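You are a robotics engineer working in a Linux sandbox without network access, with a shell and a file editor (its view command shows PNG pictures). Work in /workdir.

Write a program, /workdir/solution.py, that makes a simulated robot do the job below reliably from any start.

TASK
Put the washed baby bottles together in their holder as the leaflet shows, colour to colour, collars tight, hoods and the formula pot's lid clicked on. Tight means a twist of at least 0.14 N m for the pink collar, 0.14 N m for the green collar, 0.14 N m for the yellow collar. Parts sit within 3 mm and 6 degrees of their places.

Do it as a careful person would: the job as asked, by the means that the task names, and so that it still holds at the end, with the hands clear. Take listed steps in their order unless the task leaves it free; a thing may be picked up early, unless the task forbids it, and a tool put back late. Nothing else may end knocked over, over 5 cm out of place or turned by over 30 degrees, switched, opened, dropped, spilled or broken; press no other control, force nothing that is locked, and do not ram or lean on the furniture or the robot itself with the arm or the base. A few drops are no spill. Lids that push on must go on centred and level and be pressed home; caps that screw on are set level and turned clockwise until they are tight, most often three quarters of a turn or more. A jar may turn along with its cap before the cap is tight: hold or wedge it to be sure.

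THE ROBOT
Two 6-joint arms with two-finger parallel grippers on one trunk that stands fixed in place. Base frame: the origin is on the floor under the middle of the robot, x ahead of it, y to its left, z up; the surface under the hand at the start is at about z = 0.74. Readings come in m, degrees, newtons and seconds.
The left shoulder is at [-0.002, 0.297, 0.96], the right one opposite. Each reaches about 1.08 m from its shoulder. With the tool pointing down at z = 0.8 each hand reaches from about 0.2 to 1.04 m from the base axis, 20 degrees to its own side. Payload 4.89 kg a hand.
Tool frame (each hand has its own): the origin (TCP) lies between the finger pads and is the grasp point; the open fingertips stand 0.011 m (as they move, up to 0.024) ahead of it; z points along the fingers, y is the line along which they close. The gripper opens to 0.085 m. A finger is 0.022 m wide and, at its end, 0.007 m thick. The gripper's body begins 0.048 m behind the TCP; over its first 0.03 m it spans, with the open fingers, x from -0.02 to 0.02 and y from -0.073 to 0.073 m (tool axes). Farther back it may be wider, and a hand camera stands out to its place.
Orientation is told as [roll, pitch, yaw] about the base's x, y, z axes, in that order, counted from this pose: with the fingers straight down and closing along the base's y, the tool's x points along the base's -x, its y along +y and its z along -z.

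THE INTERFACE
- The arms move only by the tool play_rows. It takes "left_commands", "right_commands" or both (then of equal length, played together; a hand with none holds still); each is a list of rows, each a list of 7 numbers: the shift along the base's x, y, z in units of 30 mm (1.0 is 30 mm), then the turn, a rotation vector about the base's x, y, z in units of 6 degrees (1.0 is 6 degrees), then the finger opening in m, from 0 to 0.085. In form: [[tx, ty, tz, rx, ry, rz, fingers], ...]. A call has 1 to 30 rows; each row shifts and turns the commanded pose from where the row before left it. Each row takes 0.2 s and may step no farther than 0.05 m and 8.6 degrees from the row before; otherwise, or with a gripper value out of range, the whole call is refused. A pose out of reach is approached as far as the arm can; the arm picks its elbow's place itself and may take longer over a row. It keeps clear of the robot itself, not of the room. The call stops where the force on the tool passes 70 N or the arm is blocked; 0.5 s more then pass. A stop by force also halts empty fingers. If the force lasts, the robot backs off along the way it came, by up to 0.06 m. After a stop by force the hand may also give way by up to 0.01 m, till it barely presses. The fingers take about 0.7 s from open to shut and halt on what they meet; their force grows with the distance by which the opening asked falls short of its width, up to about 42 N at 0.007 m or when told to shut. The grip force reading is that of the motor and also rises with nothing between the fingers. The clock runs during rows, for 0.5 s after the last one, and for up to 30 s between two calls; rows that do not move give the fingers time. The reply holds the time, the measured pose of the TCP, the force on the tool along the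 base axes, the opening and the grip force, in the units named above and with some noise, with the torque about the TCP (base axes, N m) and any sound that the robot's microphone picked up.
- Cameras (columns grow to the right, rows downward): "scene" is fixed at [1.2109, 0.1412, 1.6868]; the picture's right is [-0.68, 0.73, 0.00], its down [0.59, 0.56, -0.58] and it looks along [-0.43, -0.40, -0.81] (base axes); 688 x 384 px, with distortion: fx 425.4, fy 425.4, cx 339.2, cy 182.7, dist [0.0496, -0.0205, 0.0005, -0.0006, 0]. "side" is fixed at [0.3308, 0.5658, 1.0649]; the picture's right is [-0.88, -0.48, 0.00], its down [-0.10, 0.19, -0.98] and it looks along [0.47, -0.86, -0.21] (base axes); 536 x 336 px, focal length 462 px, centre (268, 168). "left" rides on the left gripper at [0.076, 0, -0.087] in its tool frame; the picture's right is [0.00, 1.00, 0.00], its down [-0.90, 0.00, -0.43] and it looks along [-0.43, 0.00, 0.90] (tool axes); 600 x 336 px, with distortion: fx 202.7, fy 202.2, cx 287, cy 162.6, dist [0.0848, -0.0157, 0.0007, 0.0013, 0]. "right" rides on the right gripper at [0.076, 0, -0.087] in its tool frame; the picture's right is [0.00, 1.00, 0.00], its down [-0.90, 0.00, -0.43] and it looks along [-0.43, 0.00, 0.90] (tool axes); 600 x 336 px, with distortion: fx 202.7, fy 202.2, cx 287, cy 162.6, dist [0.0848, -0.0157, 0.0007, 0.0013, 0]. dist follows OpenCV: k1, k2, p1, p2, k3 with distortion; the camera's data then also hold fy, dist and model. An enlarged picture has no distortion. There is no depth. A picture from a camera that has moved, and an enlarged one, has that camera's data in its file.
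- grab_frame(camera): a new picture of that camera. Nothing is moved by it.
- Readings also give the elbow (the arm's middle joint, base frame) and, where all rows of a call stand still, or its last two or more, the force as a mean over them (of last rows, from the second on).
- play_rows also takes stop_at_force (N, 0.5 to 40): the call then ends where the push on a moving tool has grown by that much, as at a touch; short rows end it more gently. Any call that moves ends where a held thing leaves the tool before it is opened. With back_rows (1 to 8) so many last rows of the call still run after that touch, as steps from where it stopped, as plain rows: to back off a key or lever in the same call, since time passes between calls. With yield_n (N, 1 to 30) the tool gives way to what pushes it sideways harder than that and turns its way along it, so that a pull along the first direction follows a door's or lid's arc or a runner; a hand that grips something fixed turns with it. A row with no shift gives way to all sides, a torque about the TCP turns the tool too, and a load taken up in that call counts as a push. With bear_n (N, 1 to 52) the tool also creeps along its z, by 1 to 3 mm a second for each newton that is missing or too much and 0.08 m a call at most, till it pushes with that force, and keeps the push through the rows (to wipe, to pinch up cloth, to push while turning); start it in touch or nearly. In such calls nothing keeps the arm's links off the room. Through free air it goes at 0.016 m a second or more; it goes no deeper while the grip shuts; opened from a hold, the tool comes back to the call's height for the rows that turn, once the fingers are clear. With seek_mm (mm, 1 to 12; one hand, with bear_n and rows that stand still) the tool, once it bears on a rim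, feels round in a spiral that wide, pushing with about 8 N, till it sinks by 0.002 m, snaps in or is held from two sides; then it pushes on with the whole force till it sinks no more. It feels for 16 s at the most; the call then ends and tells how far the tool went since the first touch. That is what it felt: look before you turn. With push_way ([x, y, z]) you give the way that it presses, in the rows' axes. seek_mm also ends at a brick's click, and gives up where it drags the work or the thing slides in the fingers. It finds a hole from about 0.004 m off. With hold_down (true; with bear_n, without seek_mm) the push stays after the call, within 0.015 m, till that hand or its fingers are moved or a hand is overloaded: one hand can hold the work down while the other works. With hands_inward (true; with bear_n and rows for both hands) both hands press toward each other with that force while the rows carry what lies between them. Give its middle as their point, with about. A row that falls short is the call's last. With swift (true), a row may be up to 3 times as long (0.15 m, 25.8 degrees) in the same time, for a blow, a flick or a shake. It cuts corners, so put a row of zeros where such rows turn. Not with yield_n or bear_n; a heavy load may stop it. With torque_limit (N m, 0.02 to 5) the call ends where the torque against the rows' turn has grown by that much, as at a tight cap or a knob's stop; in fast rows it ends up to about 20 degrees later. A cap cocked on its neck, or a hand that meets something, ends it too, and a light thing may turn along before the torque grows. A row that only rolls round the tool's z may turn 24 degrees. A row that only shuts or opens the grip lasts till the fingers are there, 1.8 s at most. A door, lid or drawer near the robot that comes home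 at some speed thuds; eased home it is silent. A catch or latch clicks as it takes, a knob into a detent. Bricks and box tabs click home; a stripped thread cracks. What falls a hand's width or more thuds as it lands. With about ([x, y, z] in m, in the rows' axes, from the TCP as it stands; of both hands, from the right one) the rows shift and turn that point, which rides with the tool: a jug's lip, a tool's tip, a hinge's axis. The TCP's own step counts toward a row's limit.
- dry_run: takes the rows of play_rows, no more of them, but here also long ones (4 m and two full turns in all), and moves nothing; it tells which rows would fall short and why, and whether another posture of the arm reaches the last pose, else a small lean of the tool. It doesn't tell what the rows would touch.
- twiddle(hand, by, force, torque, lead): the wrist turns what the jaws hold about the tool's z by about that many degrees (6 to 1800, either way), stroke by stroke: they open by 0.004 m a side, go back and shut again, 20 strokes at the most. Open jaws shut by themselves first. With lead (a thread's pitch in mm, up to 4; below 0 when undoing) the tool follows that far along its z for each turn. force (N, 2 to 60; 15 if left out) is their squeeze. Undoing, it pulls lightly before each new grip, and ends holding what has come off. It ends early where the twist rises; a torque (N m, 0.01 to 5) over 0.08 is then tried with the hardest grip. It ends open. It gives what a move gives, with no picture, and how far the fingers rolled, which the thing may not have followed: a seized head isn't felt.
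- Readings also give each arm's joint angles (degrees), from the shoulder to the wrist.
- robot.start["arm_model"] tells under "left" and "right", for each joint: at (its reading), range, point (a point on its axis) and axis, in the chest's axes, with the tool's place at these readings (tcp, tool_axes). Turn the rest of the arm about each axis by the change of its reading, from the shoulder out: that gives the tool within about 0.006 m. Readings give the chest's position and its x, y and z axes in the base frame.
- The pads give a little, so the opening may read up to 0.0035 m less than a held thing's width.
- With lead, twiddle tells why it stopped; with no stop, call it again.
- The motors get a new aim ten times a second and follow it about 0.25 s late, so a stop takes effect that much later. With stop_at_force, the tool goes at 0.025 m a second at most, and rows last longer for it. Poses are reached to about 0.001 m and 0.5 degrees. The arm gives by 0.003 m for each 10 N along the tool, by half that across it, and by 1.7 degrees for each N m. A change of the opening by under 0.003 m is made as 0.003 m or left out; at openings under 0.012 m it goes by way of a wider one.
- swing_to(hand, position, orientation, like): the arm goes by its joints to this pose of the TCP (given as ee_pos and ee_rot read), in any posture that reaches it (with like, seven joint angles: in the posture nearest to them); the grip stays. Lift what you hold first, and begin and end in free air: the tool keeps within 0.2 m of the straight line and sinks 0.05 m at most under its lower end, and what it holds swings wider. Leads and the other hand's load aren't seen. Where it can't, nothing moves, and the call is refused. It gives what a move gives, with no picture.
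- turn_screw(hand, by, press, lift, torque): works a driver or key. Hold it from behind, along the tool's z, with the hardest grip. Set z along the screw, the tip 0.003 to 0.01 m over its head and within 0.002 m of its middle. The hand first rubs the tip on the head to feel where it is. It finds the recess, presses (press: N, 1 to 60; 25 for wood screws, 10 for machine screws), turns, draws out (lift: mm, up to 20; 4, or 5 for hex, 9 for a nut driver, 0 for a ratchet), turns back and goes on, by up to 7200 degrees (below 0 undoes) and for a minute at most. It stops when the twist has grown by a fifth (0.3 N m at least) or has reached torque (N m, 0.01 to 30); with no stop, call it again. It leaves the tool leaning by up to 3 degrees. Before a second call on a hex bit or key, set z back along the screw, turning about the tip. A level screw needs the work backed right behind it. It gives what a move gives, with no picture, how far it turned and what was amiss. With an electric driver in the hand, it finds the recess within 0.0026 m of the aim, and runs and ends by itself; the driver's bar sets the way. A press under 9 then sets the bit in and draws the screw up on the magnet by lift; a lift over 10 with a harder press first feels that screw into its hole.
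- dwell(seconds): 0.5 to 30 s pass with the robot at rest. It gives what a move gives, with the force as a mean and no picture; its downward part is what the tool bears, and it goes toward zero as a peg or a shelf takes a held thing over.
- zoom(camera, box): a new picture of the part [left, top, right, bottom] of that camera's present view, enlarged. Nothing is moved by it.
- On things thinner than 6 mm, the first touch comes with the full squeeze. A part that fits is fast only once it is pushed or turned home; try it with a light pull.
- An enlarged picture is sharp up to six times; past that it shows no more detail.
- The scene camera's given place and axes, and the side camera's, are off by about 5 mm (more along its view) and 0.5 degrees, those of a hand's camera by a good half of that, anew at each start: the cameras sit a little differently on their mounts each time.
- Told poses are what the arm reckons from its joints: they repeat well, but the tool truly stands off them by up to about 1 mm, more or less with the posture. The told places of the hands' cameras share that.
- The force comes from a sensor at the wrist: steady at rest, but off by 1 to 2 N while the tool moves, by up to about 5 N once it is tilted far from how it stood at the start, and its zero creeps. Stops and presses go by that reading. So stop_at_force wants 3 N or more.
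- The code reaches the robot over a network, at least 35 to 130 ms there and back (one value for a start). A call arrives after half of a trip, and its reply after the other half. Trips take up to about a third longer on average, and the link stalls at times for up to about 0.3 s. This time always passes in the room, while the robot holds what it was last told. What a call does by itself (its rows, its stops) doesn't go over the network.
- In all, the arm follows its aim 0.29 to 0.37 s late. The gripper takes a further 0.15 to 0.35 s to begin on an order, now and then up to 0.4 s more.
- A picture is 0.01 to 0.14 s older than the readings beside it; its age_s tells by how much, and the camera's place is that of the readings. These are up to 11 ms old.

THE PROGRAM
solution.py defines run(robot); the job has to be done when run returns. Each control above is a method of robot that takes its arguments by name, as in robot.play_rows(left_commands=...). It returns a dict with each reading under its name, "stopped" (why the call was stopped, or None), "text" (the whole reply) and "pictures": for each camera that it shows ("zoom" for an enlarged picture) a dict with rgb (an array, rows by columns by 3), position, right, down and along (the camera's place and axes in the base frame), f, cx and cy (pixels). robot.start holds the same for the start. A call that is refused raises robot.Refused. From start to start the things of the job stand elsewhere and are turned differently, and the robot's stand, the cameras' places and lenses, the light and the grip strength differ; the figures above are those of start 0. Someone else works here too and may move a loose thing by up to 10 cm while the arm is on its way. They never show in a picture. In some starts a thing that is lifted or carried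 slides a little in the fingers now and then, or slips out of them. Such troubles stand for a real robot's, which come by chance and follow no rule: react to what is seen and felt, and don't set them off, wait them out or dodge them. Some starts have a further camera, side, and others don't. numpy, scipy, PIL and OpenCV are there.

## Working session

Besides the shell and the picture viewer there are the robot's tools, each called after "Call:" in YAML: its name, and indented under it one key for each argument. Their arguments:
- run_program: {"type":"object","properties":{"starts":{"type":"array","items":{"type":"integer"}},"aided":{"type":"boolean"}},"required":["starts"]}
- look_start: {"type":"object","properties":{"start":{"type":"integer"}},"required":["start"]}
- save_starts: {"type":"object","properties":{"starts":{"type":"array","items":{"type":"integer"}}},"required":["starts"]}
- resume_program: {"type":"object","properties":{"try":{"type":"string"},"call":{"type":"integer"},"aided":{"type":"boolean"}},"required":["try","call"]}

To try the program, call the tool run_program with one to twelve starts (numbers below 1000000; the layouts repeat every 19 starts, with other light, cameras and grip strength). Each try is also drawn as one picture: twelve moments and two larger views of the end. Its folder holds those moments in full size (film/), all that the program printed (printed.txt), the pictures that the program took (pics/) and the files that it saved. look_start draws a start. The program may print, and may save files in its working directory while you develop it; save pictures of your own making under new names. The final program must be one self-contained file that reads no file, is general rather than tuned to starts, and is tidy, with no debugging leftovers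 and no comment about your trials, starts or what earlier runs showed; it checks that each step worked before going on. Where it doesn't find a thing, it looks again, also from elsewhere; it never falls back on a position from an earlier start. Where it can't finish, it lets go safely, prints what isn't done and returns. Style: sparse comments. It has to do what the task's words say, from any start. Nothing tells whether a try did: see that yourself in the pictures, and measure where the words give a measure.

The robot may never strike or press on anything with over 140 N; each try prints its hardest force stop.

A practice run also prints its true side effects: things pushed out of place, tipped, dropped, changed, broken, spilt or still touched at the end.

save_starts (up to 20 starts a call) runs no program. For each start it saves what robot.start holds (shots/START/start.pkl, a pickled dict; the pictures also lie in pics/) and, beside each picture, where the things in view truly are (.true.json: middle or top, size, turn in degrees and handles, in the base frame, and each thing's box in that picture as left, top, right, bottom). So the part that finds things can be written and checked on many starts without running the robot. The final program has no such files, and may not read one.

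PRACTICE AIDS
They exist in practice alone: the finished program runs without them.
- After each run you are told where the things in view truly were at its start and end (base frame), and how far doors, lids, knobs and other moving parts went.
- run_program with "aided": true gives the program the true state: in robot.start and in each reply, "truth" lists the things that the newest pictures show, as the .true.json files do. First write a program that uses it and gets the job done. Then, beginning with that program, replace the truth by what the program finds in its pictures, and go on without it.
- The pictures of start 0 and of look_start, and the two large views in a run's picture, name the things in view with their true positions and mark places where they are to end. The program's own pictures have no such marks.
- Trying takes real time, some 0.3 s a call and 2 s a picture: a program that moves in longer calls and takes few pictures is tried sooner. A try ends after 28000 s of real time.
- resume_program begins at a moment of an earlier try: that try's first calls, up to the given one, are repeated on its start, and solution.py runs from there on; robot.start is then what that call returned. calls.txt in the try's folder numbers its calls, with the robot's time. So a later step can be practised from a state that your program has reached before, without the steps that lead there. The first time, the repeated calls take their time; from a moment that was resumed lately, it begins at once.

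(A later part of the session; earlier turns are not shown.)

Call:
run_program:
  starts: [0,1,2,3,4,5,6,7,8,9]
  aided: true

```text
start 0: the program ran to its end; ended at 45 s after 31 calls; force stops 0; side effects: none; picture: runs/025_start0/film.png
truly, at the start (base frame, m): pink baby bottle middle [0.821, -0.471, 0.795], turned 53.0 degrees; vent tube middle [0.738, 0.057, 0.751], turned -42.0 degrees; teat middle [0.703, -0.391, 0.759], turned 116.0 degrees; green baby bottle middle [0.824, -0.006, 0.795], turned 106.0 degrees; vent tube middle [0.909, -0.208, 0.751], turned -29.0 degrees; teat middle [0.639, -0.422, 0.759], turned 172.0 degrees; yellow baby bottle middle [0.995, 0.02, 0.795], turned 24.0 degrees; vent tube middle [0.705, -0.231, 0.751], turned -100.0 degrees; teat middle [0.608, -0.511, 0.759], turned -98.0 degrees; formula pot middle [0.732, -0.569, 0.771], turned 77.0 degrees; pink collar middle [0.595, -0.114, 0.75], turned -67.0 degrees; pink hood middle [0.574, -0.425, 0.763], turned -14.0 degrees; green collar middle [0.833, -0.574, 0.75], turned -80.0 degrees; green hood middle [0.583, -0.216, 0.763], turned 56.0 degrees; yellow collar middle [0.902, -0.399, 0.75], turned 63.0 degrees; yellow hood middle [0.681, -0.125, 0.763], turned -5.0 degrees
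truly, at the end (base frame, m): pink baby bottle middle [0.821, -0.471, 0.795], turned 53.0 degrees; vent tube middle [0.738, 0.057, 0.751], turned -42.0 degrees; teat middle [0.703, -0.391, 0.759], turned 116.0 degrees; green baby bottle middle [0.824, -0.006, 0.795], turned 106.0 degrees; vent tube middle [0.909, -0.208, 0.751], turned -29.0 degrees; teat middle [0.639, -0.422, 0.759], turned 172.0 degrees; yellow baby bottle middle [0.995, 0.02, 0.795], turned 24.0 degrees; vent tube middle [0.705, -0.231, 0.751], turned -100.0 degrees; teat middle [0.608, -0.511, 0.759], turned -98.0 degrees; formula pot middle [0.732, -0.569, 0.771], turned 77.0 degrees; pink collar middle [0.595, -0.114, 0.75], turned -67.0 degrees; pink hood middle [0.574, -0.425, 0.763], turned -14.0 degrees; green collar middle [0.833, -0.574, 0.75], turned -80.0 degrees; green hood middle [0.583, -0.216, 0.763], turned 56.0 degrees; yellow collar middle [0.902, -0.399, 0.75], turned 63.0 degrees; yellow hood middle [0.681, -0.125, 0.763], turned -5.0 degrees
holder [ 0.8082 -0.2541] 0.8328 0.9386 [-0.001   0.0008 -0.0026] [ 0.0046  0.0087 -0.0079]
44.7

start 1: the program ran to its end; ended at 44 s after 31 calls; force stops 0; side effects: none; picture: runs/025_start1/film.png
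truly, at the start (base frame, m): pink baby bottle middle [0.691, -0.685, 0.795], turned -106.0 degrees; vent tube middle [0.834, -0.02, 0.751], turned -14.0 degrees; teat middle [0.505, -0.269, 0.759], turned -38.0 degrees; green baby bottle middle [0.591, -0.061, 0.795], turned -114.0 degrees; vent tube middle [0.787, 0.044, 0.751], turned -149.0 degrees; teat middle [0.556, -0.472, 0.759], turned 174.0 degrees; yellow baby bottle middle [0.573, -0.302, 0.795], turned 95.0 degrees; vent tube middle [0.782, -0.163, 0.751], turned -44.0 degrees; teat middle [0.53, -0.578, 0.759], turned -161.0 degrees; formula pot middle [0.492, -0.648, 0.771], turned 20.0 degrees; pink collar middle [0.383, -0.076, 0.75], turned 61.0 degrees; pink hood middle [0.782, -0.361, 0.763], turned 69.0 degrees; green collar middle [0.673, -0.585, 0.75], turned -102.0 degrees; green hood middle [0.487, -0.416, 0.763], turned -58.0 degrees; yellow collar middle [0.746, -0.492, 0.75], turned -72.0 degrees; yellow hood middle [0.596, 0.053, 0.763], turned 39.0 degrees
truly, at the end (base frame, m): pink baby bottle middle [0.691, -0.685, 0.795], turned -106.0 degrees; vent tube middle [0.834, -0.02, 0.751], turned -14.0 degrees; teat middle [0.505, -0.269, 0.759], turned -38.0 degrees; green baby bottle middle [0.591, -0.061, 0.795], turned -114.0 degrees; vent tube middle [0.787, 0.044, 0.751], turned -149.0 degrees; teat middle [0.556, -0.472, 0.759], turned 174.0 degrees; yellow baby bottle middle [0.573, -0.302, 0.795], turned 95.0 degrees; vent tube middle [0.782, -0.163, 0.751], turned -44.0 degrees; teat middle [0.53, -0.578, 0.759], turned -161.0 degrees; formula pot middle [0.492, -0.648, 0.771], turned 20.0 degrees; pink collar middle [0.383, -0.076, 0.75], turned 61.0 degrees; pink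 hood middle [0.782, -0.361, 0.763], turned 69.0 degrees; green collar middle [0.673, -0.585, 0.75], turned -102.0 degrees; green hood middle [0.487, -0.416, 0.763], turned -58.0 degrees; yellow collar middle [0.746, -0.492, 0.75], turned -72.0 degrees; yellow hood middle [0.596, 0.053, 0.763], turned 39.0 degrees
holder [ 0.6578 -0.3052] 0.8941 0.9494 [ 0.0049 -0.0013 -0.0019] [ 0.0033  0.0023 -0.0068]
44.4

start 2: the program ran to its end; ended at 46 s after 31 calls; force stops 0; side effects: none; picture: runs/025_start2/film.png
truly, at the start (base frame, m): pink baby bottle middle [0.756, -0.502, 0.795], turned -150.0 degrees; vent tube middle [0.922, 0.02, 0.751], turned -176.0 degrees; teat middle [0.647, -0.187, 0.759], turned -30.0 degrees; green baby bottle middle [0.513, 0.111, 0.795], turned 143.0 degrees; vent tube middle [0.618, 0.068, 0.751], turned 31.0 degrees; teat middle [0.593, -0.247, 0.759], turned -119.0 degrees; yellow baby bottle middle [0.628, -0.042, 0.795], turned -95.0 degrees; vent tube middle [0.568, -0.107, 0.751], turned 87.0 degrees; teat middle [0.66, -0.457, 0.759], turned -117.0 degrees; formula pot middle [0.591, -0.584, 0.771], turned 169.0 degrees; pink collar middle [0.453, -0.083, 0.75], turned 12.0 degrees; pink hood middle [0.736, -0.428, 0.763], turned 4.0 degrees; green collar middle [0.579, -0.336, 0.75], turned -165.0 degrees; green hood middle [0.862, -0.119, 0.763], turned -89.0 degrees; yellow collar middle [0.667, -0.311, 0.75], turned -171.0 degrees; yellow hood middle [0.773, 0.11, 0.763], turned 27.0 degrees
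truly, at the end (base frame, m): pink baby bottle middle [0.756, -0.502, 0.795], turned -150.0 degrees; vent tube middle [0.922, 0.02, 0.751], turned -176.0 degrees; teat middle [0.647, -0.187, 0.759], turned -30.0 degrees; green baby bottle middle [0.513, 0.111, 0.795], turned 143.0 degrees; vent tube middle [0.618, 0.068, 0.751], turned 31.0 degrees; teat middle [0.593, -0.247, 0.759], turned -119.0 degrees; yellow baby bottle middle [0.628, -0.042, 0.795], turned -95.0 degrees; vent tube middle [0.568, -0.107, 0.751], turned 87.0 degrees; teat middle [0.66, -0.457, 0.759], turned -117.0 degrees; formula pot middle [0.591, -0.584, 0.771], turned 169.0 degrees; pink collar middle [0.453, -0.083, 0.75], turned 12.0 degrees; pink hood middle [0.736, -0.428, 0.763], turned 4.0 degrees; green collar middle [0.579, -0.336, 0.75], turned -165.0 degrees; green hood middle [0.862, -0.119, 0.763], turned -89.0 degrees; yellow collar middle [0.667, -0.311, 0.75], turned -171.0 degrees; yellow hood middle [0.773, 0.11, 0.763], turned 27.0 degrees
holder [ 0.7584 -0.2055] 0.8474 0.9695 [-0.0011 -0.0014  0.0013] [ 0.0006  0.0026 -0.0102]
45.6

start 3: the program ran to its end; ended at 47 s after 31 calls; force stops 0; side effects: none; picture: runs/025_start3/film.png
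truly, at the start (base frame, m): pink baby bottle middle [0.747, -0.424, 0.795], turned -162.0 degrees; vent tube middle [0.681, 0.171, 0.759], turned -54.0 degrees; teat middle [0.637, -0.123, 0.759], turned -98.0 degrees; green baby bottle middle [0.709, 0.059, 0.795], turned -38.0 degrees; vent tube middle [0.908, 0.077, 0.751], turned 0.0 degrees; teat middle [0.851, -0.153, 0.759], turned -92.0 degrees; yellow baby bottle middle [0.463, 0.069, 0.795], turned 14.0 degrees; vent tube middle [0.508, -0.138, 0.751], turned 53.0 degrees; teat middle [0.643, -0.5, 0.759], turned 164.0 degrees; formula pot middle [0.722, -0.541, 0.771], turned 15.0 degrees; pink collar middle [0.859, -0.218, 0.75], turned -97.0 degrees; pink hood middle [0.848, -0.441, 0.763], turned 39.0 degrees; green collar middle [0.532, -0.43, 0.75], turned -1.0 degrees; green hood middle [0.659, -0.272, 0.763], turned -72.0 degrees; yellow collar middle [0.602, -0.352, 0.75], turned 122.0 degrees; yellow hood middle [0.554, 0.049, 0.763], turned 59.0 degrees
truly, at the end (base frame, m): pink baby bottle middle [0.747, -0.424, 0.795], turned -162.0 degrees; vent tube middle [0.681, 0.171, 0.759], turned -54.0 degrees; teat middle [0.637, -0.123, 0.759], turned -98.0 degrees; green baby bottle middle [0.709, 0.059, 0.795], turned -38.0 degrees; vent tube middle [0.908, 0.077, 0.751], turned 0.0 degrees; teat middle [0.851, -0.153, 0.759], turned -92.0 degrees; yellow baby bottle middle [0.463, 0.069, 0.795], turned 14.0 degrees; vent tube middle [0.508, -0.138, 0.751], turned 53.0 degrees; teat middle [0.643, -0.5, 0.759], turned 164.0 degrees; formula pot middle [0.722, -0.541, 0.771], turned 15.0 degrees; pink collar middle [0.859, -0.218, 0.75], turned -97.0 degrees; pink hood middle [0.848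, -0.441, 0.763], turned 39.0 degrees; green collar middle [0.532, -0.43, 0.75], turned -1.0 degrees; green hood middle [0.659, -0.272, 0.763], turned -72.0 degrees; yellow collar middle [0.602, -0.352, 0.75], turned 122.0 degrees; yellow hood middle [0.554, 0.049, 0.763], turned 59.0 degrees
holder [ 0.7577 -0.2038] 0.844 0.9813 [-0.0025  0.0018 -0.0016] [ 0.0002  0.0013 -0.0102]
46.7

start 4: the program ran to its end; ended at 43 s after 31 calls; force stops 0; side effects: none; picture: runs/025_start4/film.png
truly, at the start (base frame, m): pink baby bottle middle [0.706, -0.232, 0.795], turned -171.0 degrees; vent tube middle [0.381, 0.253, 0.751], turned 57.0 degrees; teat middle [0.711, 0.222, 0.759], turned -133.0 degrees; green baby bottle middle [0.631, 0.066, 0.795], turned -26.0 degrees; vent tube middle [0.389, -0.089, 0.751], turned 100.0 degrees; teat middle [0.422, -0.227, 0.759], turned -15.0 degrees; yellow baby bottle middle [0.717, -0.11, 0.795], turned 99.0 degrees; vent tube middle [0.568, 0.212, 0.76], turned -16.0 degrees; teat middle [0.551, -0.517, 0.759], turned -83.0 degrees; formula pot middle [0.803, -0.444, 0.771], turned -165.0 degrees; pink collar middle [0.358, 0.077, 0.75], turned 150.0 degrees; pink hood middle [0.457, -0.447, 0.763], turned 53.0 degrees; green collar middle [0.647, -0.443, 0.75], turned -55.0 degrees; green hood middle [0.5, -0.214, 0.763], turned 156.0 degrees; yellow collar middle [0.549, 0.108, 0.75], turned 79.0 degrees; yellow hood middle [0.453, 0.114, 0.763], turned 58.0 degrees
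truly, at the end (base frame, m): pink baby bottle middle [0.706, -0.232, 0.795], turned -171.0 degrees; vent tube middle [0.381, 0.253, 0.751], turned 57.0 degrees; teat middle [0.711, 0.222, 0.759], turned -133.0 degrees; green baby bottle middle [0.631, 0.066, 0.795], turned -26.0 degrees; vent tube middle [0.389, -0.089, 0.751], turned 100.0 degrees; teat middle [0.422, -0.227, 0.759], turned -15.0 degrees; yellow baby bottle middle [0.717, -0.11, 0.795], turned 99.0 degrees; vent tube middle [0.568, 0.212, 0.76], turned -16.0 degrees; teat middle [0.551, -0.517, 0.759], turned -83.0 degrees; formula pot middle [0.803, -0.444, 0.771], turned -165.0 degrees; pink collar middle [0.358, 0.077, 0.75], turned 150.0 degrees; pink hood middle [0.457, -0.447, 0.763], turned 53.0 degrees; green collar middle [0.647, -0.443, 0.75], turned -55.0 degrees; green hood middle [0.5, -0.214, 0.763], turned 156.0 degrees; yellow collar middle [0.549, 0.108, 0.75], turned 79.0 degrees; yellow hood middle [0.453, 0.114, 0.763], turned 58.0 degrees
holder [ 0.6077 -0.1536] 0.9038 0.9935 [0.0015 0.     0.0093] [-0.0082 -0.0066  0.0105]
42.6

start 5: the program ran to its end; ended at 43 s after 31 calls; force stops 0; side effects: none; picture: runs/025_start5/film.png
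truly, at the start (base frame, m): pink baby bottle middle [0.756, -0.204, 0.795], turned 180.0 degrees; vent tube middle [0.514, 0.239, 0.751], turned -20.0 degrees; teat middle [0.535, -0.3, 0.759], turned -163.0 degrees; green baby bottle middle [0.561, 0.08, 0.795], turned -20.0 degrees; vent tube middle [0.586, 0.202, 0.751], turned -36.0 degrees; teat middle [0.384, -0.018, 0.759], turned 154.0 degrees; yellow baby bottle middle [0.756, -0.091, 0.795], turned -134.0 degrees; vent tube middle [0.531, -0.011, 0.751], turned 15.0 degrees; teat middle [0.542, -0.225, 0.759], turned -3.0 degrees; formula pot middle [0.725, -0.473, 0.771], turned -162.0 degrees; pink collar middle [0.429, 0.163, 0.75], turned 55.0 degrees; pink hood middle [0.622, -0.512, 0.763], turned -3.0 degrees; green collar middle [0.594, -0.409, 0.75], turned -123.0 degrees; green hood middle [0.441, -0.164, 0.763], turned 38.0 degrees; yellow collar middle [0.71, -0.366, 0.75], turned 103.0 degrees; yellow hood middle [0.672, 0.155, 0.763], turned 155.0 degrees
truly, at the end (base frame, m): pink baby bottle middle [0.756, -0.204, 0.795], turned 180.0 degrees; vent tube middle [0.514, 0.239, 0.751], turned -20.0 degrees; teat middle [0.535, -0.3, 0.759], turned -163.0 degrees; green baby bottle middle [0.561, 0.08, 0.795], turned -20.0 degrees; vent tube middle [0.586, 0.202, 0.751], turned -36.0 degrees; teat middle [0.384, -0.018, 0.759], turned 154.0 degrees; yellow baby bottle middle [0.756, -0.091, 0.795], turned -134.0 degrees; vent tube middle [0.531, -0.011, 0.751], turned 15.0 degrees; teat middle [0.542, -0.225, 0.759], turned -3.0 degrees; formula pot middle [0.725, -0.473, 0.771], turned -162.0 degrees; pink collar middle [0.429, 0.163, 0.75], turned 55.0 degrees; pink hood middle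 [0.622, -0.512, 0.763], turned -3.0 degrees; green collar middle [0.594, -0.409, 0.75], turned -123.0 degrees; green hood middle [0.441, -0.164, 0.763], turned 38.0 degrees; yellow collar middle [0.71, -0.366, 0.75], turned 103.0 degrees; yellow hood middle [0.672, 0.155, 0.763], turned 155.0 degrees
holder [ 0.6568 -0.1562] 0.9167 0.9609 [0.001  0.001  0.0017] [0.0046 0.0019 0.0047]
43.2

start 6: the program ran to its end; ended at 46 s after 31 calls; force stops 0; side effects: none; picture: runs/025_start6/film.png
truly, at the start (base frame, m): pink baby bottle middle [0.747, -0.288, 0.795], turned 14.0 degrees; vent tube middle [0.517, -0.104, 0.751], turned 127.0 degrees; teat middle [0.373, 0.106, 0.759], turned -17.0 degrees; green baby bottle middle [0.654, 0.05, 0.795], turned -112.0 degrees; vent tube middle [0.546, 0.019, 0.751], turned 141.0 degrees; teat middle [0.49, -0.33, 0.759], turned 65.0 degrees; yellow baby bottle middle [0.787, -0.092, 0.795], turned 116.0 degrees; vent tube middle [0.47, 0.052, 0.751], turned -4.0 degrees; teat middle [0.479, -0.403, 0.759], turned -41.0 degrees; formula pot middle [0.661, -0.57, 0.771], turned -155.0 degrees; pink collar middle [0.599, 0.132, 0.75], turned -22.0 degrees; pink hood middle [0.591, -0.438, 0.763], turned -174.0 degrees; green collar middle [0.75, -0.557, 0.75], turned 108.0 degrees; green hood middle [0.557, -0.194, 0.763], turned 131.0 degrees; yellow collar middle [0.758, -0.215, 0.75], turned -10.0 degrees; yellow hood middle [0.416, -0.07, 0.763], turned -52.0 degrees
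truly, at the end (base frame, m): pink baby bottle middle [0.747, -0.288, 0.795], turned 14.0 degrees; vent tube middle [0.517, -0.104, 0.751], turned 127.0 degrees; teat middle [0.373, 0.106, 0.759], turned -17.0 degrees; green baby bottle middle [0.654, 0.05, 0.795], turned -112.0 degrees; vent tube middle [0.546, 0.019, 0.751], turned 141.0 degrees; teat middle [0.49, -0.33, 0.759], turned 65.0 degrees; yellow baby bottle middle [0.787, -0.092, 0.795], turned 116.0 degrees; vent tube middle [0.47, 0.052, 0.751], turned -4.0 degrees; teat middle [0.479, -0.403, 0.759], turned -41.0 degrees; formula pot middle [0.661, -0.57, 0.771], turned -155.0 degrees; pink collar middle [0.599, 0.132, 0.75], turned -22.0 degrees; pink hood middle [0.591, -0.438, 0.763], turned -174.0 degrees; green collar middle [0.75, -0.557, 0.75], turned 108.0 degrees; green hood middle [0.557, -0.194, 0.763], turned 131.0 degrees; yellow collar middle [0.758, -0.215, 0.75], turned -10.0 degrees; yellow hood middle [0.416, -0.07, 0.763], turned -52.0 degrees
holder [ 0.657  -0.2061] 0.8986 0.9786 [ 0.0008 -0.0011  0.0014] [ 0.0006  0.003  -0.0127]
45.8

start 7: the program ran to its end; ended at 45 s after 31 calls; force stops 0; side effects: none; picture: runs/025_start7/film.png
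truly, at the start (base frame, m): pink baby bottle middle [0.636, -0.482, 0.795], turned -94.0 degrees; vent tube middle [1.078, 0.076, 0.751], turned 179.0 degrees; teat middle [0.628, -0.04, 0.759], turned 126.0 degrees; green baby bottle middle [0.882, 0.162, 0.795], turned -20.0 degrees; vent tube middle [0.925, 0.065, 0.751], turned 152.0 degrees; teat middle [0.697, -0.023, 0.759], turned 38.0 degrees; yellow baby bottle middle [0.795, -0.082, 0.795], turned -43.0 degrees; vent tube middle [0.824, 0.079, 0.751], turned -24.0 degrees; teat middle [0.936, -0.357, 0.759], turned 88.0 degrees; formula pot middle [0.672, -0.297, 0.771], turned 24.0 degrees; pink collar middle [0.631, 0.122, 0.75], turned -122.0 degrees; pink hood middle [1.008, -0.208, 0.763], turned 70.0 degrees; green collar middle [0.853, -0.389, 0.75], turned 102.0 degrees; green hood middle [1.002, -0.061, 0.763], turned -120.0 degrees; yellow collar middle [0.763, -0.491, 0.75], turned 71.0 degrees; yellow hood middle [0.714, 0.181, 0.763], turned 142.0 degrees
truly, at the end (base frame, m): pink baby bottle middle [0.636, -0.482, 0.795], turned -94.0 degrees; vent tube middle [1.078, 0.076, 0.751], turned 179.0 degrees; teat middle [0.628, -0.04, 0.759], turned 126.0 degrees; green baby bottle middle [0.882, 0.162, 0.795], turned -20.0 degrees; vent tube middle [0.925, 0.065, 0.751], turned 152.0 degrees; teat middle [0.697, -0.023, 0.759], turned 38.0 degrees; yellow baby bottle middle [0.795, -0.082, 0.795], turned -43.0 degrees; vent tube middle [0.824, 0.079, 0.751], turned -24.0 degrees; teat middle [0.936, -0.357, 0.759], turned 88.0 degrees; formula pot middle [0.672, -0.297, 0.771], turned 24.0 degrees; pink collar middle [0.631, 0.122, 0.75], turned -122.0 degrees; pink hood middle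 [1.008, -0.208, 0.763], turned 70.0 degrees; green collar middle [0.853, -0.389, 0.75], turned 102.0 degrees; green hood middle [1.002, -0.061, 0.763], turned -120.0 degrees; yellow collar middle [0.763, -0.491, 0.75], turned 71.0 degrees; yellow hood middle [0.714, 0.181, 0.763], turned 142.0 degrees
holder [ 0.9081 -0.1547] 0.7803 0.9582 [-0.      0.0009  0.0007] [-0.0008 -0.0021  0.0087]
44.4

start 8: the program ran to its end; ended at 45 s after 31 calls; force stops 0; side effects: none; picture: runs/025_start8/film.png
truly, at the start (base frame, m): pink baby bottle middle [0.617, -0.274, 0.795], turned 156.0 degrees; vent tube middle [0.536, 0.15, 0.751], turned -91.0 degrees; teat middle [0.799, 0.082, 0.759], turned 149.0 degrees; green baby bottle middle [0.644, 0.071, 0.795], turned 153.0 degrees; vent tube middle [0.975, 0.121, 0.751], turned 44.0 degrees; teat middle [0.72, 0.121, 0.759], turned 166.0 degrees; yellow baby bottle middle [0.495, -0.008, 0.795], turned -72.0 degrees; vent tube middle [0.718, 0.212, 0.751], turned 130.0 degrees; teat middle [0.473, -0.412, 0.759], turned -63.0 degrees; formula pot middle [0.531, -0.329, 0.771], turned -138.0 degrees; pink collar middle [0.657, -0.061, 0.75], turned -108.0 degrees; pink hood middle [0.694, -0.427, 0.763], turned 127.0 degrees; green collar middle [0.939, -0.492, 0.75], turned 147.0 degrees; green hood middle [0.642, -0.174, 0.763], turned -153.0 degrees; yellow collar middle [0.85, -0.17, 0.75], turned 53.0 degrees; yellow hood middle [0.48, 0.082, 0.763], turned 79.0 degrees
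truly, at the end (base frame, m): pink baby bottle middle [0.617, -0.274, 0.795], turned 156.0 degrees; vent tube middle [0.536, 0.15, 0.751], turned -91.0 degrees; teat middle [0.799, 0.082, 0.759], turned 149.0 degrees; green baby bottle middle [0.644, 0.071, 0.795], turned 153.0 degrees; vent tube middle [0.975, 0.121, 0.751], turned 44.0 degrees; teat middle [0.72, 0.121, 0.759], turned 166.0 degrees; yellow baby bottle middle [0.495, -0.008, 0.795], turned -72.0 degrees; vent tube middle [0.718, 0.212, 0.751], turned 130.0 degrees; teat middle [0.473, -0.412, 0.759], turned -63.0 degrees; formula pot middle [0.531, -0.329, 0.771], turned -138.0 degrees; pink collar middle [0.657, -0.061, 0.75], turned -108.0 degrees; pink hood middle [0.694, -0.427, 0.763], turned 127.0 degrees; green collar middle [0.939, -0.492, 0.75], turned 147.0 degrees; green hood middle [0.642, -0.174, 0.763], turned -153.0 degrees; yellow collar middle [0.85, -0.17, 0.75], turned 53.0 degrees; yellow hood middle [0.48, 0.082, 0.763], turned 79.0 degrees
holder [ 0.7583 -0.155 ] 0.888 0.9523 [ 0.0016  0.0012 -0.0006] [-0.0013 -0.0031 -0.0076]
45.0

start 9: the program ran to its end; ended at 47 s after 31 calls; force stops 0; side effects: none; picture: runs/025_start9/film.png
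truly, at the start (base frame, m): pink baby bottle middle [0.812, -0.505, 0.795], turned 60.0 degrees; vent tube middle [0.475, 0.0, 0.751], turned -156.0 degrees; teat middle [0.501, -0.158, 0.759], turned 99.0 degrees; green baby bottle middle [0.623, 0.175, 0.795], turned -14.0 degrees; vent tube middle [0.537, 0.087, 0.751], turned -1.0 degrees; teat middle [0.578, -0.071, 0.759], turned -166.0 degrees; yellow baby bottle middle [0.763, -0.135, 0.795], turned -122.0 degrees; vent tube middle [0.778, -0.046, 0.751], turned -81.0 degrees; teat middle [0.574, -0.416, 0.759], turned -113.0 degrees; formula pot middle [0.673, -0.374, 0.771], turned 105.0 degrees; pink collar middle [0.42, -0.121, 0.75], turned 107.0 degrees; pink hood middle [0.434, -0.467, 0.763], turned -47.0 degrees; green collar middle [0.504, -0.312, 0.75], turned 109.0 degrees; green hood middle [0.46, -0.222, 0.763], turned -104.0 degrees; yellow collar middle [0.562, -0.234, 0.75], turned 32.0 degrees; yellow hood middle [0.374, 0.154, 0.763], turned -57.0 degrees
truly, at the end (base frame, m): pink baby bottle middle [0.812, -0.505, 0.795], turned 60.0 degrees; vent tube middle [0.475, 0.0, 0.751], turned -156.0 degrees; teat middle [0.501, -0.158, 0.759], turned 99.0 degrees; green baby bottle middle [0.623, 0.175, 0.795], turned -14.0 degrees; vent tube middle [0.537, 0.087, 0.751], turned -1.0 degrees; teat middle [0.578, -0.071, 0.759], turned -166.0 degrees; yellow baby bottle middle [0.763, -0.135, 0.795], turned -122.0 degrees; vent tube middle [0.778, -0.046, 0.751], turned -81.0 degrees; teat middle [0.574, -0.416, 0.759], turned -113.0 degrees; formula pot middle [0.673, -0.374, 0.771], turned 105.0 degrees; pink collar middle [0.42, -0.121, 0.75], turned 107.0 degrees; pink hood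 middle [0.434, -0.467, 0.763], turned -47.0 degrees; green collar middle [0.504, -0.312, 0.75], turned 109.0 degrees; green hood middle [0.46, -0.222, 0.763], turned -104.0 degrees; yellow collar middle [0.562, -0.234, 0.75], turned 32.0 degrees; yellow hood middle [0.374, 0.154, 0.763], turned -57.0 degrees
holder [ 0.657  -0.1538] 0.9084 0.9834 [0.0015 0.0014 0.001 ] [-0.0007  0.0002  0.0005]
46.9
```

Call:
run_program:
  starts: [10,11,12,13,14,15,16,17,18]
  aided: true

```text
start 10: the program ran to its end; ended at 44 s after 31 calls; force stops 0; side effects: none; picture: runs/026_start10/film.png
truly, at the start (base frame, m): pink baby bottle middle [0.527, -0.159, 0.795], turned 54.0 degrees; vent tube middle [0.692, -0.042, 0.751], turned 174.0 degrees; teat middle [0.634, 0.0, 0.759], turned -68.0 degrees; green baby bottle middle [0.777, -0.127, 0.795], turned -73.0 degrees; vent tube middle [0.538, 0.126, 0.76], turned 5.0 degrees; teat middle [0.783, -0.262, 0.759], turned -178.0 degrees; yellow baby bottle middle [0.558, -0.037, 0.795], turned -121.0 degrees; vent tube middle [0.75, 0.105, 0.751], turned -129.0 degrees; teat middle [0.478, -0.539, 0.759], turned 159.0 degrees; formula pot middle [0.636, -0.475, 0.771], turned -107.0 degrees; pink collar middle [0.54, -0.256, 0.75], turned -135.0 degrees; pink hood middle [0.6, -0.591, 0.763], turned 12.0 degrees; green collar middle [0.51, -0.377, 0.75], turned 12.0 degrees; green hood middle [0.788, -0.382, 0.763], turned 96.0 degrees; yellow collar middle [0.674, -0.558, 0.75], turned 153.0 degrees; yellow hood middle [0.411, -0.069, 0.763], turned 3.0 degrees
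truly, at the end (base frame, m): pink baby bottle middle [0.527, -0.159, 0.795], turned 54.0 degrees; vent tube middle [0.692, -0.042, 0.751], turned 174.0 degrees; teat middle [0.634, 0.0, 0.759], turned -68.0 degrees; green baby bottle middle [0.777, -0.127, 0.795], turned -73.0 degrees; vent tube middle [0.538, 0.126, 0.76], turned 5.0 degrees; teat middle [0.783, -0.262, 0.759], turned -178.0 degrees; yellow baby bottle middle [0.558, -0.037, 0.795], turned -121.0 degrees; vent tube middle [0.75, 0.105, 0.751], turned -129.0 degrees; teat middle [0.478, -0.539, 0.759], turned 159.0 degrees; formula pot middle [0.636, -0.475, 0.771], turned -107.0 degrees; pink collar middle [0.54, -0.256, 0.75], turned -135.0 degrees; pink hood middle [0.6, -0.591, 0.763], turned 12.0 degrees; green collar middle [0.51, -0.377, 0.75], turned 12.0 degrees; green hood middle [0.788, -0.382, 0.763], turned 96.0 degrees; yellow collar middle [0.674, -0.558, 0.75], turned 153.0 degrees; yellow hood middle [0.411, -0.069, 0.763], turned 3.0 degrees
holder [ 0.6579 -0.2532] 0.8972 0.9883 [ 0.0006 -0.0004 -0.0068] [-0.0023  0.0006  0.0039]
44.3

start 11: the program ran to its end; ended at 47 s after 31 calls; force stops 0; side effects: none; picture: runs/026_start11/film.png
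truly, at the start (base frame, m): pink baby bottle middle [0.75, -0.47, 0.795], turned 134.0 degrees; vent tube middle [0.644, 0.226, 0.751], turned -2.0 degrees; teat middle [0.793, 0.081, 0.759], turned -13.0 degrees; green baby bottle middle [0.619, 0.115, 0.795], turned 12.0 degrees; vent tube middle [0.711, 0.029, 0.751], turned 10.0 degrees; teat middle [0.907, -0.105, 0.759], turned 158.0 degrees; yellow baby bottle middle [0.624, -0.062, 0.795], turned -170.0 degrees; vent tube middle [0.883, 0.155, 0.751], turned 169.0 degrees; teat middle [0.673, -0.556, 0.759], turned 35.0 degrees; formula pot middle [0.894, -0.304, 0.771], turned 9.0 degrees; pink collar middle [0.704, -0.116, 0.75], turned 166.0 degrees; pink hood middle [0.539, -0.185, 0.763], turned 150.0 degrees; green collar middle [0.652, -0.456, 0.75], turned -1.0 degrees; green hood middle [0.598, -0.337, 0.763], turned -179.0 degrees; yellow collar middle [0.886, -0.398, 0.75], turned -171.0 degrees; yellow hood middle [0.626, 0.015, 0.763], turned -14.0 degrees
truly, at the end (base frame, m): pink baby bottle middle [0.75, -0.47, 0.795], turned 134.0 degrees; vent tube middle [0.644, 0.226, 0.751], turned -2.0 degrees; teat middle [0.793, 0.081, 0.759], turned -13.0 degrees; green baby bottle middle [0.619, 0.115, 0.795], turned 12.0 degrees; vent tube middle [0.711, 0.029, 0.751], turned 10.0 degrees; teat middle [0.907, -0.105, 0.759], turned 158.0 degrees; yellow baby bottle middle [0.624, -0.062, 0.795], turned -170.0 degrees; vent tube middle [0.883, 0.155, 0.751], turned 169.0 degrees; teat middle [0.673, -0.556, 0.759], turned 35.0 degrees; formula pot middle [0.894, -0.304, 0.771], turned 9.0 degrees; pink collar middle [0.704, -0.116, 0.75], turned 166.0 degrees; pink hood middle [0.539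, -0.185, 0.763], turned 150.0 degrees; green collar middle [0.652, -0.456, 0.75], turned -1.0 degrees; green hood middle [0.598, -0.337, 0.763], turned -179.0 degrees; yellow collar middle [0.886, -0.398, 0.75], turned -171.0 degrees; yellow hood middle [0.626, 0.015, 0.763], turned -14.0 degrees
holder [ 0.8054 -0.1546] 0.8697 0.9594 [ 0.0004  0.0002 -0.0015] [-0.0029  0.0033 -0.009 ]
47.1

start 12: the program ran to its end; ended at 45 s after 31 calls; force stops 0; side effects: none; picture: runs/026_start12/film.png
truly, at the start (base frame, m): pink baby bottle middle [0.601, -0.484, 0.795], turned -135.0 degrees; vent tube middle [0.774, -0.095, 0.751], turned -58.0 degrees; teat middle [0.547, -0.291, 0.759], turned -10.0 degrees; green baby bottle middle [0.56, -0.117, 0.795], turned -121.0 degrees; vent tube middle [0.77, 0.229, 0.751], turned -68.0 degrees; teat middle [0.536, -0.025, 0.759], turned 123.0 degrees; yellow baby bottle middle [0.657, 0.097, 0.795], turned 78.0 degrees; vent tube middle [0.492, -0.124, 0.751], turned -17.0 degrees; teat middle [0.844, -0.424, 0.759], turned -38.0 degrees; formula pot middle [0.735, -0.525, 0.771], turned 77.0 degrees; pink collar middle [0.353, 0.072, 0.75], turned 3.0 degrees; pink hood middle [0.707, -0.435, 0.763], turned 94.0 degrees; green collar middle [0.577, -0.367, 0.75], turned 76.0 degrees; green hood middle [0.577, 0.142, 0.763], turned 126.0 degrees; yellow collar middle [0.498, -0.372, 0.75], turned -159.0 degrees; yellow hood middle [0.434, -0.042, 0.763], turned -50.0 degrees
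truly, at the end (base frame, m): pink baby bottle middle [0.601, -0.484, 0.795], turned -135.0 degrees; vent tube middle [0.774, -0.095, 0.751], turned -58.0 degrees; teat middle [0.547, -0.291, 0.759], turned -10.0 degrees; green baby bottle middle [0.56, -0.117, 0.795], turned -121.0 degrees; vent tube middle [0.77, 0.229, 0.751], turned -68.0 degrees; teat middle [0.536, -0.025, 0.759], turned 123.0 degrees; yellow baby bottle middle [0.657, 0.097, 0.795], turned 78.0 degrees; vent tube middle [0.492, -0.124, 0.751], turned -17.0 degrees; teat middle [0.844, -0.424, 0.759], turned -38.0 degrees; formula pot middle [0.735, -0.525, 0.771], turned 77.0 degrees; pink collar middle [0.353, 0.072, 0.75], turned 3.0 degrees; pink hood middle [0.707, -0.435, 0.763], turned 94.0 degrees; green collar middle [0.577, -0.367, 0.75], turned 76.0 degrees; green hood middle [0.577, 0.142, 0.763], turned 126.0 degrees; yellow collar middle [0.498, -0.372, 0.75], turned -159.0 degrees; yellow hood middle [0.434, -0.042, 0.763], turned -50.0 degrees
holder [ 0.6569 -0.1546] 0.9044 0.9819 [ 0.0023  0.0039 -0.0064] [ 0.0051  0.0025 -0.0093]
45.1

start 13: the program ran to its end; ended at 44 s after 31 calls; force stops 0; side effects: none; picture: runs/026_start13/film.png
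truly, at the start (base frame, m): pink baby bottle middle [0.665, -0.226, 0.795], turned 89.0 degrees; vent tube middle [0.854, -0.132, 0.751], turned 51.0 degrees; teat middle [0.628, 0.083, 0.759], turned 164.0 degrees; green baby bottle middle [0.447, 0.122, 0.795], turned 100.0 degrees; vent tube middle [0.652, -0.024, 0.751], turned 173.0 degrees; teat middle [0.542, -0.487, 0.759], turned 151.0 degrees; yellow baby bottle middle [0.869, -0.236, 0.795], turned 175.0 degrees; vent tube middle [0.751, 0.161, 0.751], turned 34.0 degrees; teat middle [0.54, -0.42, 0.759], turned 67.0 degrees; formula pot middle [0.984, -0.464, 0.771], turned -109.0 degrees; pink collar middle [0.575, 0.157, 0.75], turned -172.0 degrees; pink hood middle [0.557, -0.227, 0.763], turned 104.0 degrees; green collar middle [0.705, -0.396, 0.75], turned 142.0 degrees; green hood middle [0.669, -0.107, 0.763], turned -158.0 degrees; yellow collar middle [0.862, -0.366, 0.75], turned 128.0 degrees; yellow hood middle [0.656, 0.215, 0.763], turned 0.0 degrees
truly, at the end (base frame, m): pink baby bottle middle [0.665, -0.226, 0.795], turned 89.0 degrees; vent tube middle [0.854, -0.132, 0.751], turned 51.0 degrees; teat middle [0.628, 0.083, 0.759], turned 164.0 degrees; green baby bottle middle [0.447, 0.122, 0.795], turned 100.0 degrees; vent tube middle [0.652, -0.024, 0.751], turned 173.0 degrees; teat middle [0.542, -0.487, 0.759], turned 151.0 degrees; yellow baby bottle middle [0.869, -0.236, 0.795], turned 175.0 degrees; vent tube middle [0.751, 0.161, 0.751], turned 34.0 degrees; teat middle [0.54, -0.42, 0.759], turned 67.0 degrees; formula pot middle [0.984, -0.464, 0.771], turned -109.0 degrees; pink collar middle [0.575, 0.157, 0.75], turned -172.0 degrees; pink hood middle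 [0.557, -0.227, 0.763], turned 104.0 degrees; green collar middle [0.705, -0.396, 0.75], turned 142.0 degrees; green hood middle [0.669, -0.107, 0.763], turned -158.0 degrees; yellow collar middle [0.862, -0.366, 0.75], turned 128.0 degrees; yellow hood middle [0.656, 0.215, 0.763], turned 0.0 degrees
holder [ 0.7573 -0.1559] 0.8729 0.9979 [0.003  0.0012 0.0029] [ 0.0048 -0.0024 -0.0013]
43.4

start 14: the program ran to its end; ended at 46 s after 31 calls; force stops 0; side effects: none; picture: runs/026_start14/film.png
truly, at the start (base frame, m): pink baby bottle middle [0.872, -0.54, 0.795], turned 37.0 degrees; vent tube middle [0.454, -0.138, 0.751], turned -148.0 degrees; teat middle [0.461, 0.101, 0.759], turned 121.0 degrees; green baby bottle middle [0.709, 0.06, 0.795], turned -70.0 degrees; vent tube middle [0.595, -0.1, 0.751], turned -97.0 degrees; teat middle [0.601, -0.263, 0.759], turned 147.0 degrees; yellow baby bottle middle [0.519, -0.232, 0.795], turned -149.0 degrees; vent tube middle [0.807, -0.14, 0.751], turned 80.0 degrees; teat middle [0.617, -0.642, 0.759], turned -48.0 degrees; formula pot middle [0.668, -0.532, 0.771], turned 113.0 degrees; pink collar middle [0.686, -0.035, 0.75], turned -147.0 degrees; pink hood middle [0.826, -0.255, 0.763], turned -47.0 degrees; green collar middle [0.426, -0.562, 0.75], turned 164.0 degrees; green hood middle [0.826, -0.354, 0.763], turned 61.0 degrees; yellow collar middle [0.511, -0.466, 0.75], turned 75.0 degrees; yellow hood middle [0.596, 0.046, 0.763], turned -15.0 degrees
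truly, at the end (base frame, m): pink baby bottle middle [0.872, -0.54, 0.795], turned 37.0 degrees; vent tube middle [0.454, -0.138, 0.751], turned -148.0 degrees; teat middle [0.461, 0.101, 0.759], turned 121.0 degrees; green baby bottle middle [0.709, 0.06, 0.795], turned -70.0 degrees; vent tube middle [0.595, -0.1, 0.751], turned -97.0 degrees; teat middle [0.601, -0.263, 0.759], turned 147.0 degrees; yellow baby bottle middle [0.519, -0.232, 0.795], turned -149.0 degrees; vent tube middle [0.807, -0.14, 0.751], turned 80.0 degrees; teat middle [0.617, -0.642, 0.759], turned -48.0 degrees; formula pot middle [0.668, -0.532, 0.771], turned 113.0 degrees; pink collar middle [0.686, -0.035, 0.75], turned -147.0 degrees; pink hood middle [0.826, -0.255, 0.763], turned -47.0 degrees; green collar middle [0.426, -0.562, 0.75], turned 164.0 degrees; green hood middle [0.826, -0.354, 0.763], turned 61.0 degrees; yellow collar middle [0.511, -0.466, 0.75], turned 75.0 degrees; yellow hood middle [0.596, 0.046, 0.763], turned -15.0 degrees
holder [ 0.7081 -0.2539] 0.8931 0.9796 [ 0.0023 -0.0008  0.0052] [ 0.0028 -0.0002 -0.0135]
45.9

start 15: the program ran to its end; ended at 46 s after 31 calls; force stops 0; side effects: none; picture: runs/026_start15/film.png
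truly, at the start (base frame, m): pink baby bottle middle [0.484, -0.31, 0.795], turned 73.0 degrees; vent tube middle [0.777, 0.134, 0.751], turned 110.0 degrees; teat middle [0.415, -0.125, 0.759], turned -20.0 degrees; green baby bottle middle [0.679, 0.027, 0.795], turned -137.0 degrees; vent tube middle [0.465, 0.11, 0.751], turned -144.0 degrees; teat middle [0.748, -0.34, 0.759], turned 0.0 degrees; yellow baby bottle middle [0.763, -0.111, 0.795], turned -116.0 degrees; vent tube middle [0.552, -0.124, 0.751], turned -128.0 degrees; teat middle [0.719, -0.562, 0.759], turned 49.0 degrees; formula pot middle [0.607, -0.468, 0.771], turned 106.0 degrees; pink collar middle [0.485, 0.023, 0.75], turned -109.0 degrees; pink hood middle [0.78, -0.485, 0.763], turned 15.0 degrees; green collar middle [0.517, -0.436, 0.75], turned 77.0 degrees; green hood middle [0.764, -0.244, 0.763], turned -99.0 degrees; yellow collar middle [0.557, -0.235, 0.75], turned 101.0 degrees; yellow hood middle [0.59, 0.08, 0.763], turned 82.0 degrees
truly, at the end (base frame, m): pink baby bottle middle [0.484, -0.31, 0.795], turned 73.0 degrees; vent tube middle [0.777, 0.134, 0.751], turned 110.0 degrees; teat middle [0.415, -0.125, 0.759], turned -20.0 degrees; green baby bottle middle [0.679, 0.027, 0.795], turned -137.0 degrees; vent tube middle [0.465, 0.11, 0.751], turned -144.0 degrees; teat middle [0.748, -0.34, 0.759], turned 0.0 degrees; yellow baby bottle middle [0.763, -0.111, 0.795], turned -116.0 degrees; vent tube middle [0.552, -0.124, 0.751], turned -128.0 degrees; teat middle [0.719, -0.562, 0.759], turned 49.0 degrees; formula pot middle [0.607, -0.468, 0.771], turned 106.0 degrees; pink collar middle [0.485, 0.023, 0.75], turned -109.0 degrees; pink hood middle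 [0.78, -0.485, 0.763], turned 15.0 degrees; green collar middle [0.517, -0.436, 0.75], turned 77.0 degrees; green hood middle [0.764, -0.244, 0.763], turned -99.0 degrees; yellow collar middle [0.557, -0.235, 0.75], turned 101.0 degrees; yellow hood middle [0.59, 0.08, 0.763], turned 82.0 degrees
holder [ 0.6589 -0.2049] 0.891 0.9952 [-0.0019  0.003   0.0021] [-0.0016  0.0075 -0.0089]
45.6

start 16: the program ran to its end; ended at 44 s after 31 calls; force stops 0; side effects: none; picture: runs/026_start16/film.png
truly, at the start (base frame, m): pink baby bottle middle [0.718, -0.663, 0.795], turned 173.0 degrees; vent tube middle [0.817, -0.01, 0.751], turned -11.0 degrees; teat middle [0.437, 0.069, 0.759], turned 16.0 degrees; green baby bottle middle [0.581, 0.018, 0.795], turned 13.0 degrees; vent tube middle [0.536, -0.133, 0.751], turned -168.0 degrees; teat middle [0.736, -0.453, 0.759], turned 91.0 degrees; yellow baby bottle middle [0.616, -0.057, 0.795], turned 89.0 degrees; vent tube middle [0.763, -0.261, 0.751], turned 55.0 degrees; teat middle [0.467, -0.593, 0.759], turned 11.0 degrees; formula pot middle [0.765, -0.367, 0.771], turned 118.0 degrees; pink collar middle [0.547, -0.365, 0.75], turned 147.0 degrees; pink hood middle [0.713, -0.521, 0.763], turned -179.0 degrees; green collar middle [0.576, -0.544, 0.75], turned -170.0 degrees; green hood middle [0.504, -0.484, 0.763], turned -88.0 degrees; yellow collar middle [0.585, -0.665, 0.75], turned 147.0 degrees; yellow hood middle [0.483, -0.252, 0.763], turned -159.0 degrees
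truly, at the end (base frame, m): pink baby bottle middle [0.718, -0.663, 0.795], turned 173.0 degrees; vent tube middle [0.817, -0.01, 0.751], turned -11.0 degrees; teat middle [0.437, 0.069, 0.759], turned 16.0 degrees; green baby bottle middle [0.581, 0.018, 0.795], turned 13.0 degrees; vent tube middle [0.536, -0.133, 0.751], turned -168.0 degrees; teat middle [0.736, -0.453, 0.759], turned 91.0 degrees; yellow baby bottle middle [0.616, -0.057, 0.795], turned 89.0 degrees; vent tube middle [0.763, -0.261, 0.751], turned 55.0 degrees; teat middle [0.467, -0.593, 0.759], turned 11.0 degrees; formula pot middle [0.765, -0.367, 0.771], turned 118.0 degrees; pink collar middle [0.547, -0.365, 0.75], turned 147.0 degrees; pink hood middle [0.713, -0.521, 0.763], turned -179.0 degrees; green collar middle [0.576, -0.544, 0.75], turned -170.0 degrees; green hood middle [0.504, -0.484, 0.763], turned -88.0 degrees; yellow collar middle [0.585, -0.665, 0.75], turned 147.0 degrees; yellow hood middle [0.483, -0.252, 0.763], turned -159.0 degrees
holder [ 0.6563 -0.3041] 0.9014 0.9736 [-0.0015  0.0008  0.0066] [-0.0005 -0.0044  0.0005]
44.3

start 17: the program ran to its end; ended at 44 s after 31 calls; force stops 0; side effects: none; picture: runs/026_start17/film.png
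truly, at the start (base frame, m): pink baby bottle middle [0.591, -0.5, 0.795], turned 121.0 degrees; vent tube middle [0.519, 0.005, 0.751], turned 94.0 degrees; teat middle [0.574, -0.063, 0.759], turned -60.0 degrees; green baby bottle middle [0.759, 0.23, 0.795], turned -81.0 degrees; vent tube middle [0.513, 0.149, 0.751], turned 156.0 degrees; teat middle [0.451, -0.205, 0.759], turned 103.0 degrees; yellow baby bottle middle [0.641, 0.077, 0.795], turned -68.0 degrees; vent tube middle [0.731, 0.152, 0.786], turned -166.0 degrees; teat middle [0.715, -0.524, 0.759], turned 153.0 degrees; formula pot middle [0.439, -0.442, 0.771], turned -173.0 degrees; pink collar middle [0.655, 0.167, 0.75], turned 68.0 degrees; pink hood middle [0.469, -0.541, 0.763], turned -110.0 degrees; green collar middle [0.507, -0.31, 0.75], turned -169.0 degrees; green hood middle [0.76, -0.153, 0.763], turned -145.0 degrees; yellow collar middle [0.777, -0.241, 0.75], turned -93.0 degrees; yellow hood middle [0.893, 0.101, 0.763], turned -177.0 degrees
truly, at the end (base frame, m): pink baby bottle middle [0.591, -0.5, 0.795], turned 121.0 degrees; vent tube middle [0.519, 0.005, 0.751], turned 94.0 degrees; teat middle [0.574, -0.063, 0.759], turned -60.0 degrees; green baby bottle middle [0.759, 0.23, 0.795], turned -81.0 degrees; vent tube middle [0.513, 0.149, 0.751], turned 156.0 degrees; teat middle [0.451, -0.205, 0.759], turned 103.0 degrees; yellow baby bottle middle [0.641, 0.077, 0.795], turned -68.0 degrees; vent tube middle [0.731, 0.152, 0.786], turned -166.0 degrees; teat middle [0.715, -0.524, 0.759], turned 153.0 degrees; formula pot middle [0.439, -0.442, 0.771], turned -173.0 degrees; pink collar middle [0.655, 0.167, 0.75], turned 68.0 degrees; pink hood middle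 [0.469, -0.541, 0.763], turned -110.0 degrees; green collar middle [0.507, -0.31, 0.75], turned -169.0 degrees; green hood middle [0.76, -0.153, 0.763], turned -145.0 degrees; yellow collar middle [0.777, -0.241, 0.75], turned -93.0 degrees; yellow hood middle [0.893, 0.101, 0.763], turned -177.0 degrees
holder [ 0.657  -0.1536] 0.9032 0.9781 [ 0.0023  0.0007 -0.0043] [-0.0033 -0.0023 -0.    ]
44.2

start 18: the program ran to its end; ended at 45 s after 31 calls; force stops 0; side effects: none; picture: runs/026_start18/film.png
truly, at the start (base frame, m): pink baby bottle middle [0.658, -0.184, 0.795], turned -179.0 degrees; vent tube middle [0.756, 0.008, 0.751], turned -9.0 degrees; teat middle [0.645, -0.078, 0.759], turned 33.0 degrees; green baby bottle middle [0.564, 0.046, 0.795], turned -153.0 degrees; vent tube middle [0.567, -0.159, 0.751], turned 178.0 degrees; teat middle [0.878, -0.306, 0.759], turned -75.0 degrees; yellow baby bottle middle [0.56, -0.045, 0.795], turned -92.0 degrees; vent tube middle [0.791, 0.131, 0.751], turned -98.0 degrees; teat middle [0.693, -0.438, 0.759], turned -2.0 degrees; formula pot middle [0.833, -0.487, 0.771], turned 77.0 degrees; pink collar middle [0.654, -0.257, 0.75], turned -117.0 degrees; pink hood middle [0.6, -0.395, 0.763], turned 101.0 degrees; green collar middle [0.527, -0.31, 0.75], turned -158.0 degrees; green hood middle [0.501, -0.178, 0.763], turned 158.0 degrees; yellow collar middle [0.869, -0.243, 0.75], turned 93.0 degrees; yellow hood middle [0.871, -0.143, 0.763], turned 53.0 degrees
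truly, at the end (base frame, m): pink baby bottle middle [0.658, -0.184, 0.795], turned -179.0 degrees; vent tube middle [0.756, 0.008, 0.751], turned -9.0 degrees; teat middle [0.645, -0.078, 0.759], turned 33.0 degrees; green baby bottle middle [0.564, 0.046, 0.795], turned -153.0 degrees; vent tube middle [0.567, -0.159, 0.751], turned 178.0 degrees; teat middle [0.878, -0.306, 0.759], turned -75.0 degrees; yellow baby bottle middle [0.56, -0.045, 0.795], turned -92.0 degrees; vent tube middle [0.791, 0.131, 0.751], turned -98.0 degrees; teat middle [0.693, -0.438, 0.759], turned -2.0 degrees; formula pot middle [0.833, -0.487, 0.771], turned 77.0 degrees; pink collar middle [0.654, -0.257, 0.75], turned -117.0 degrees; pink hood middle [0.6, -0.395, 0.763], turned 101.0 degrees; green collar middle [0.527, -0.31, 0.75], turned -158.0 degrees; green hood middle [0.501, -0.178, 0.763], turned 158.0 degrees; yellow collar middle [0.869, -0.243, 0.75], turned 93.0 degrees; yellow hood middle [0.871, -0.143, 0.763], turned 53.0 degrees
holder [ 0.7564 -0.2056] 0.8609 0.9765 [-0.0002  0.0016 -0.0029] [ 0.0019  0.0085 -0.0116]
44.4
```

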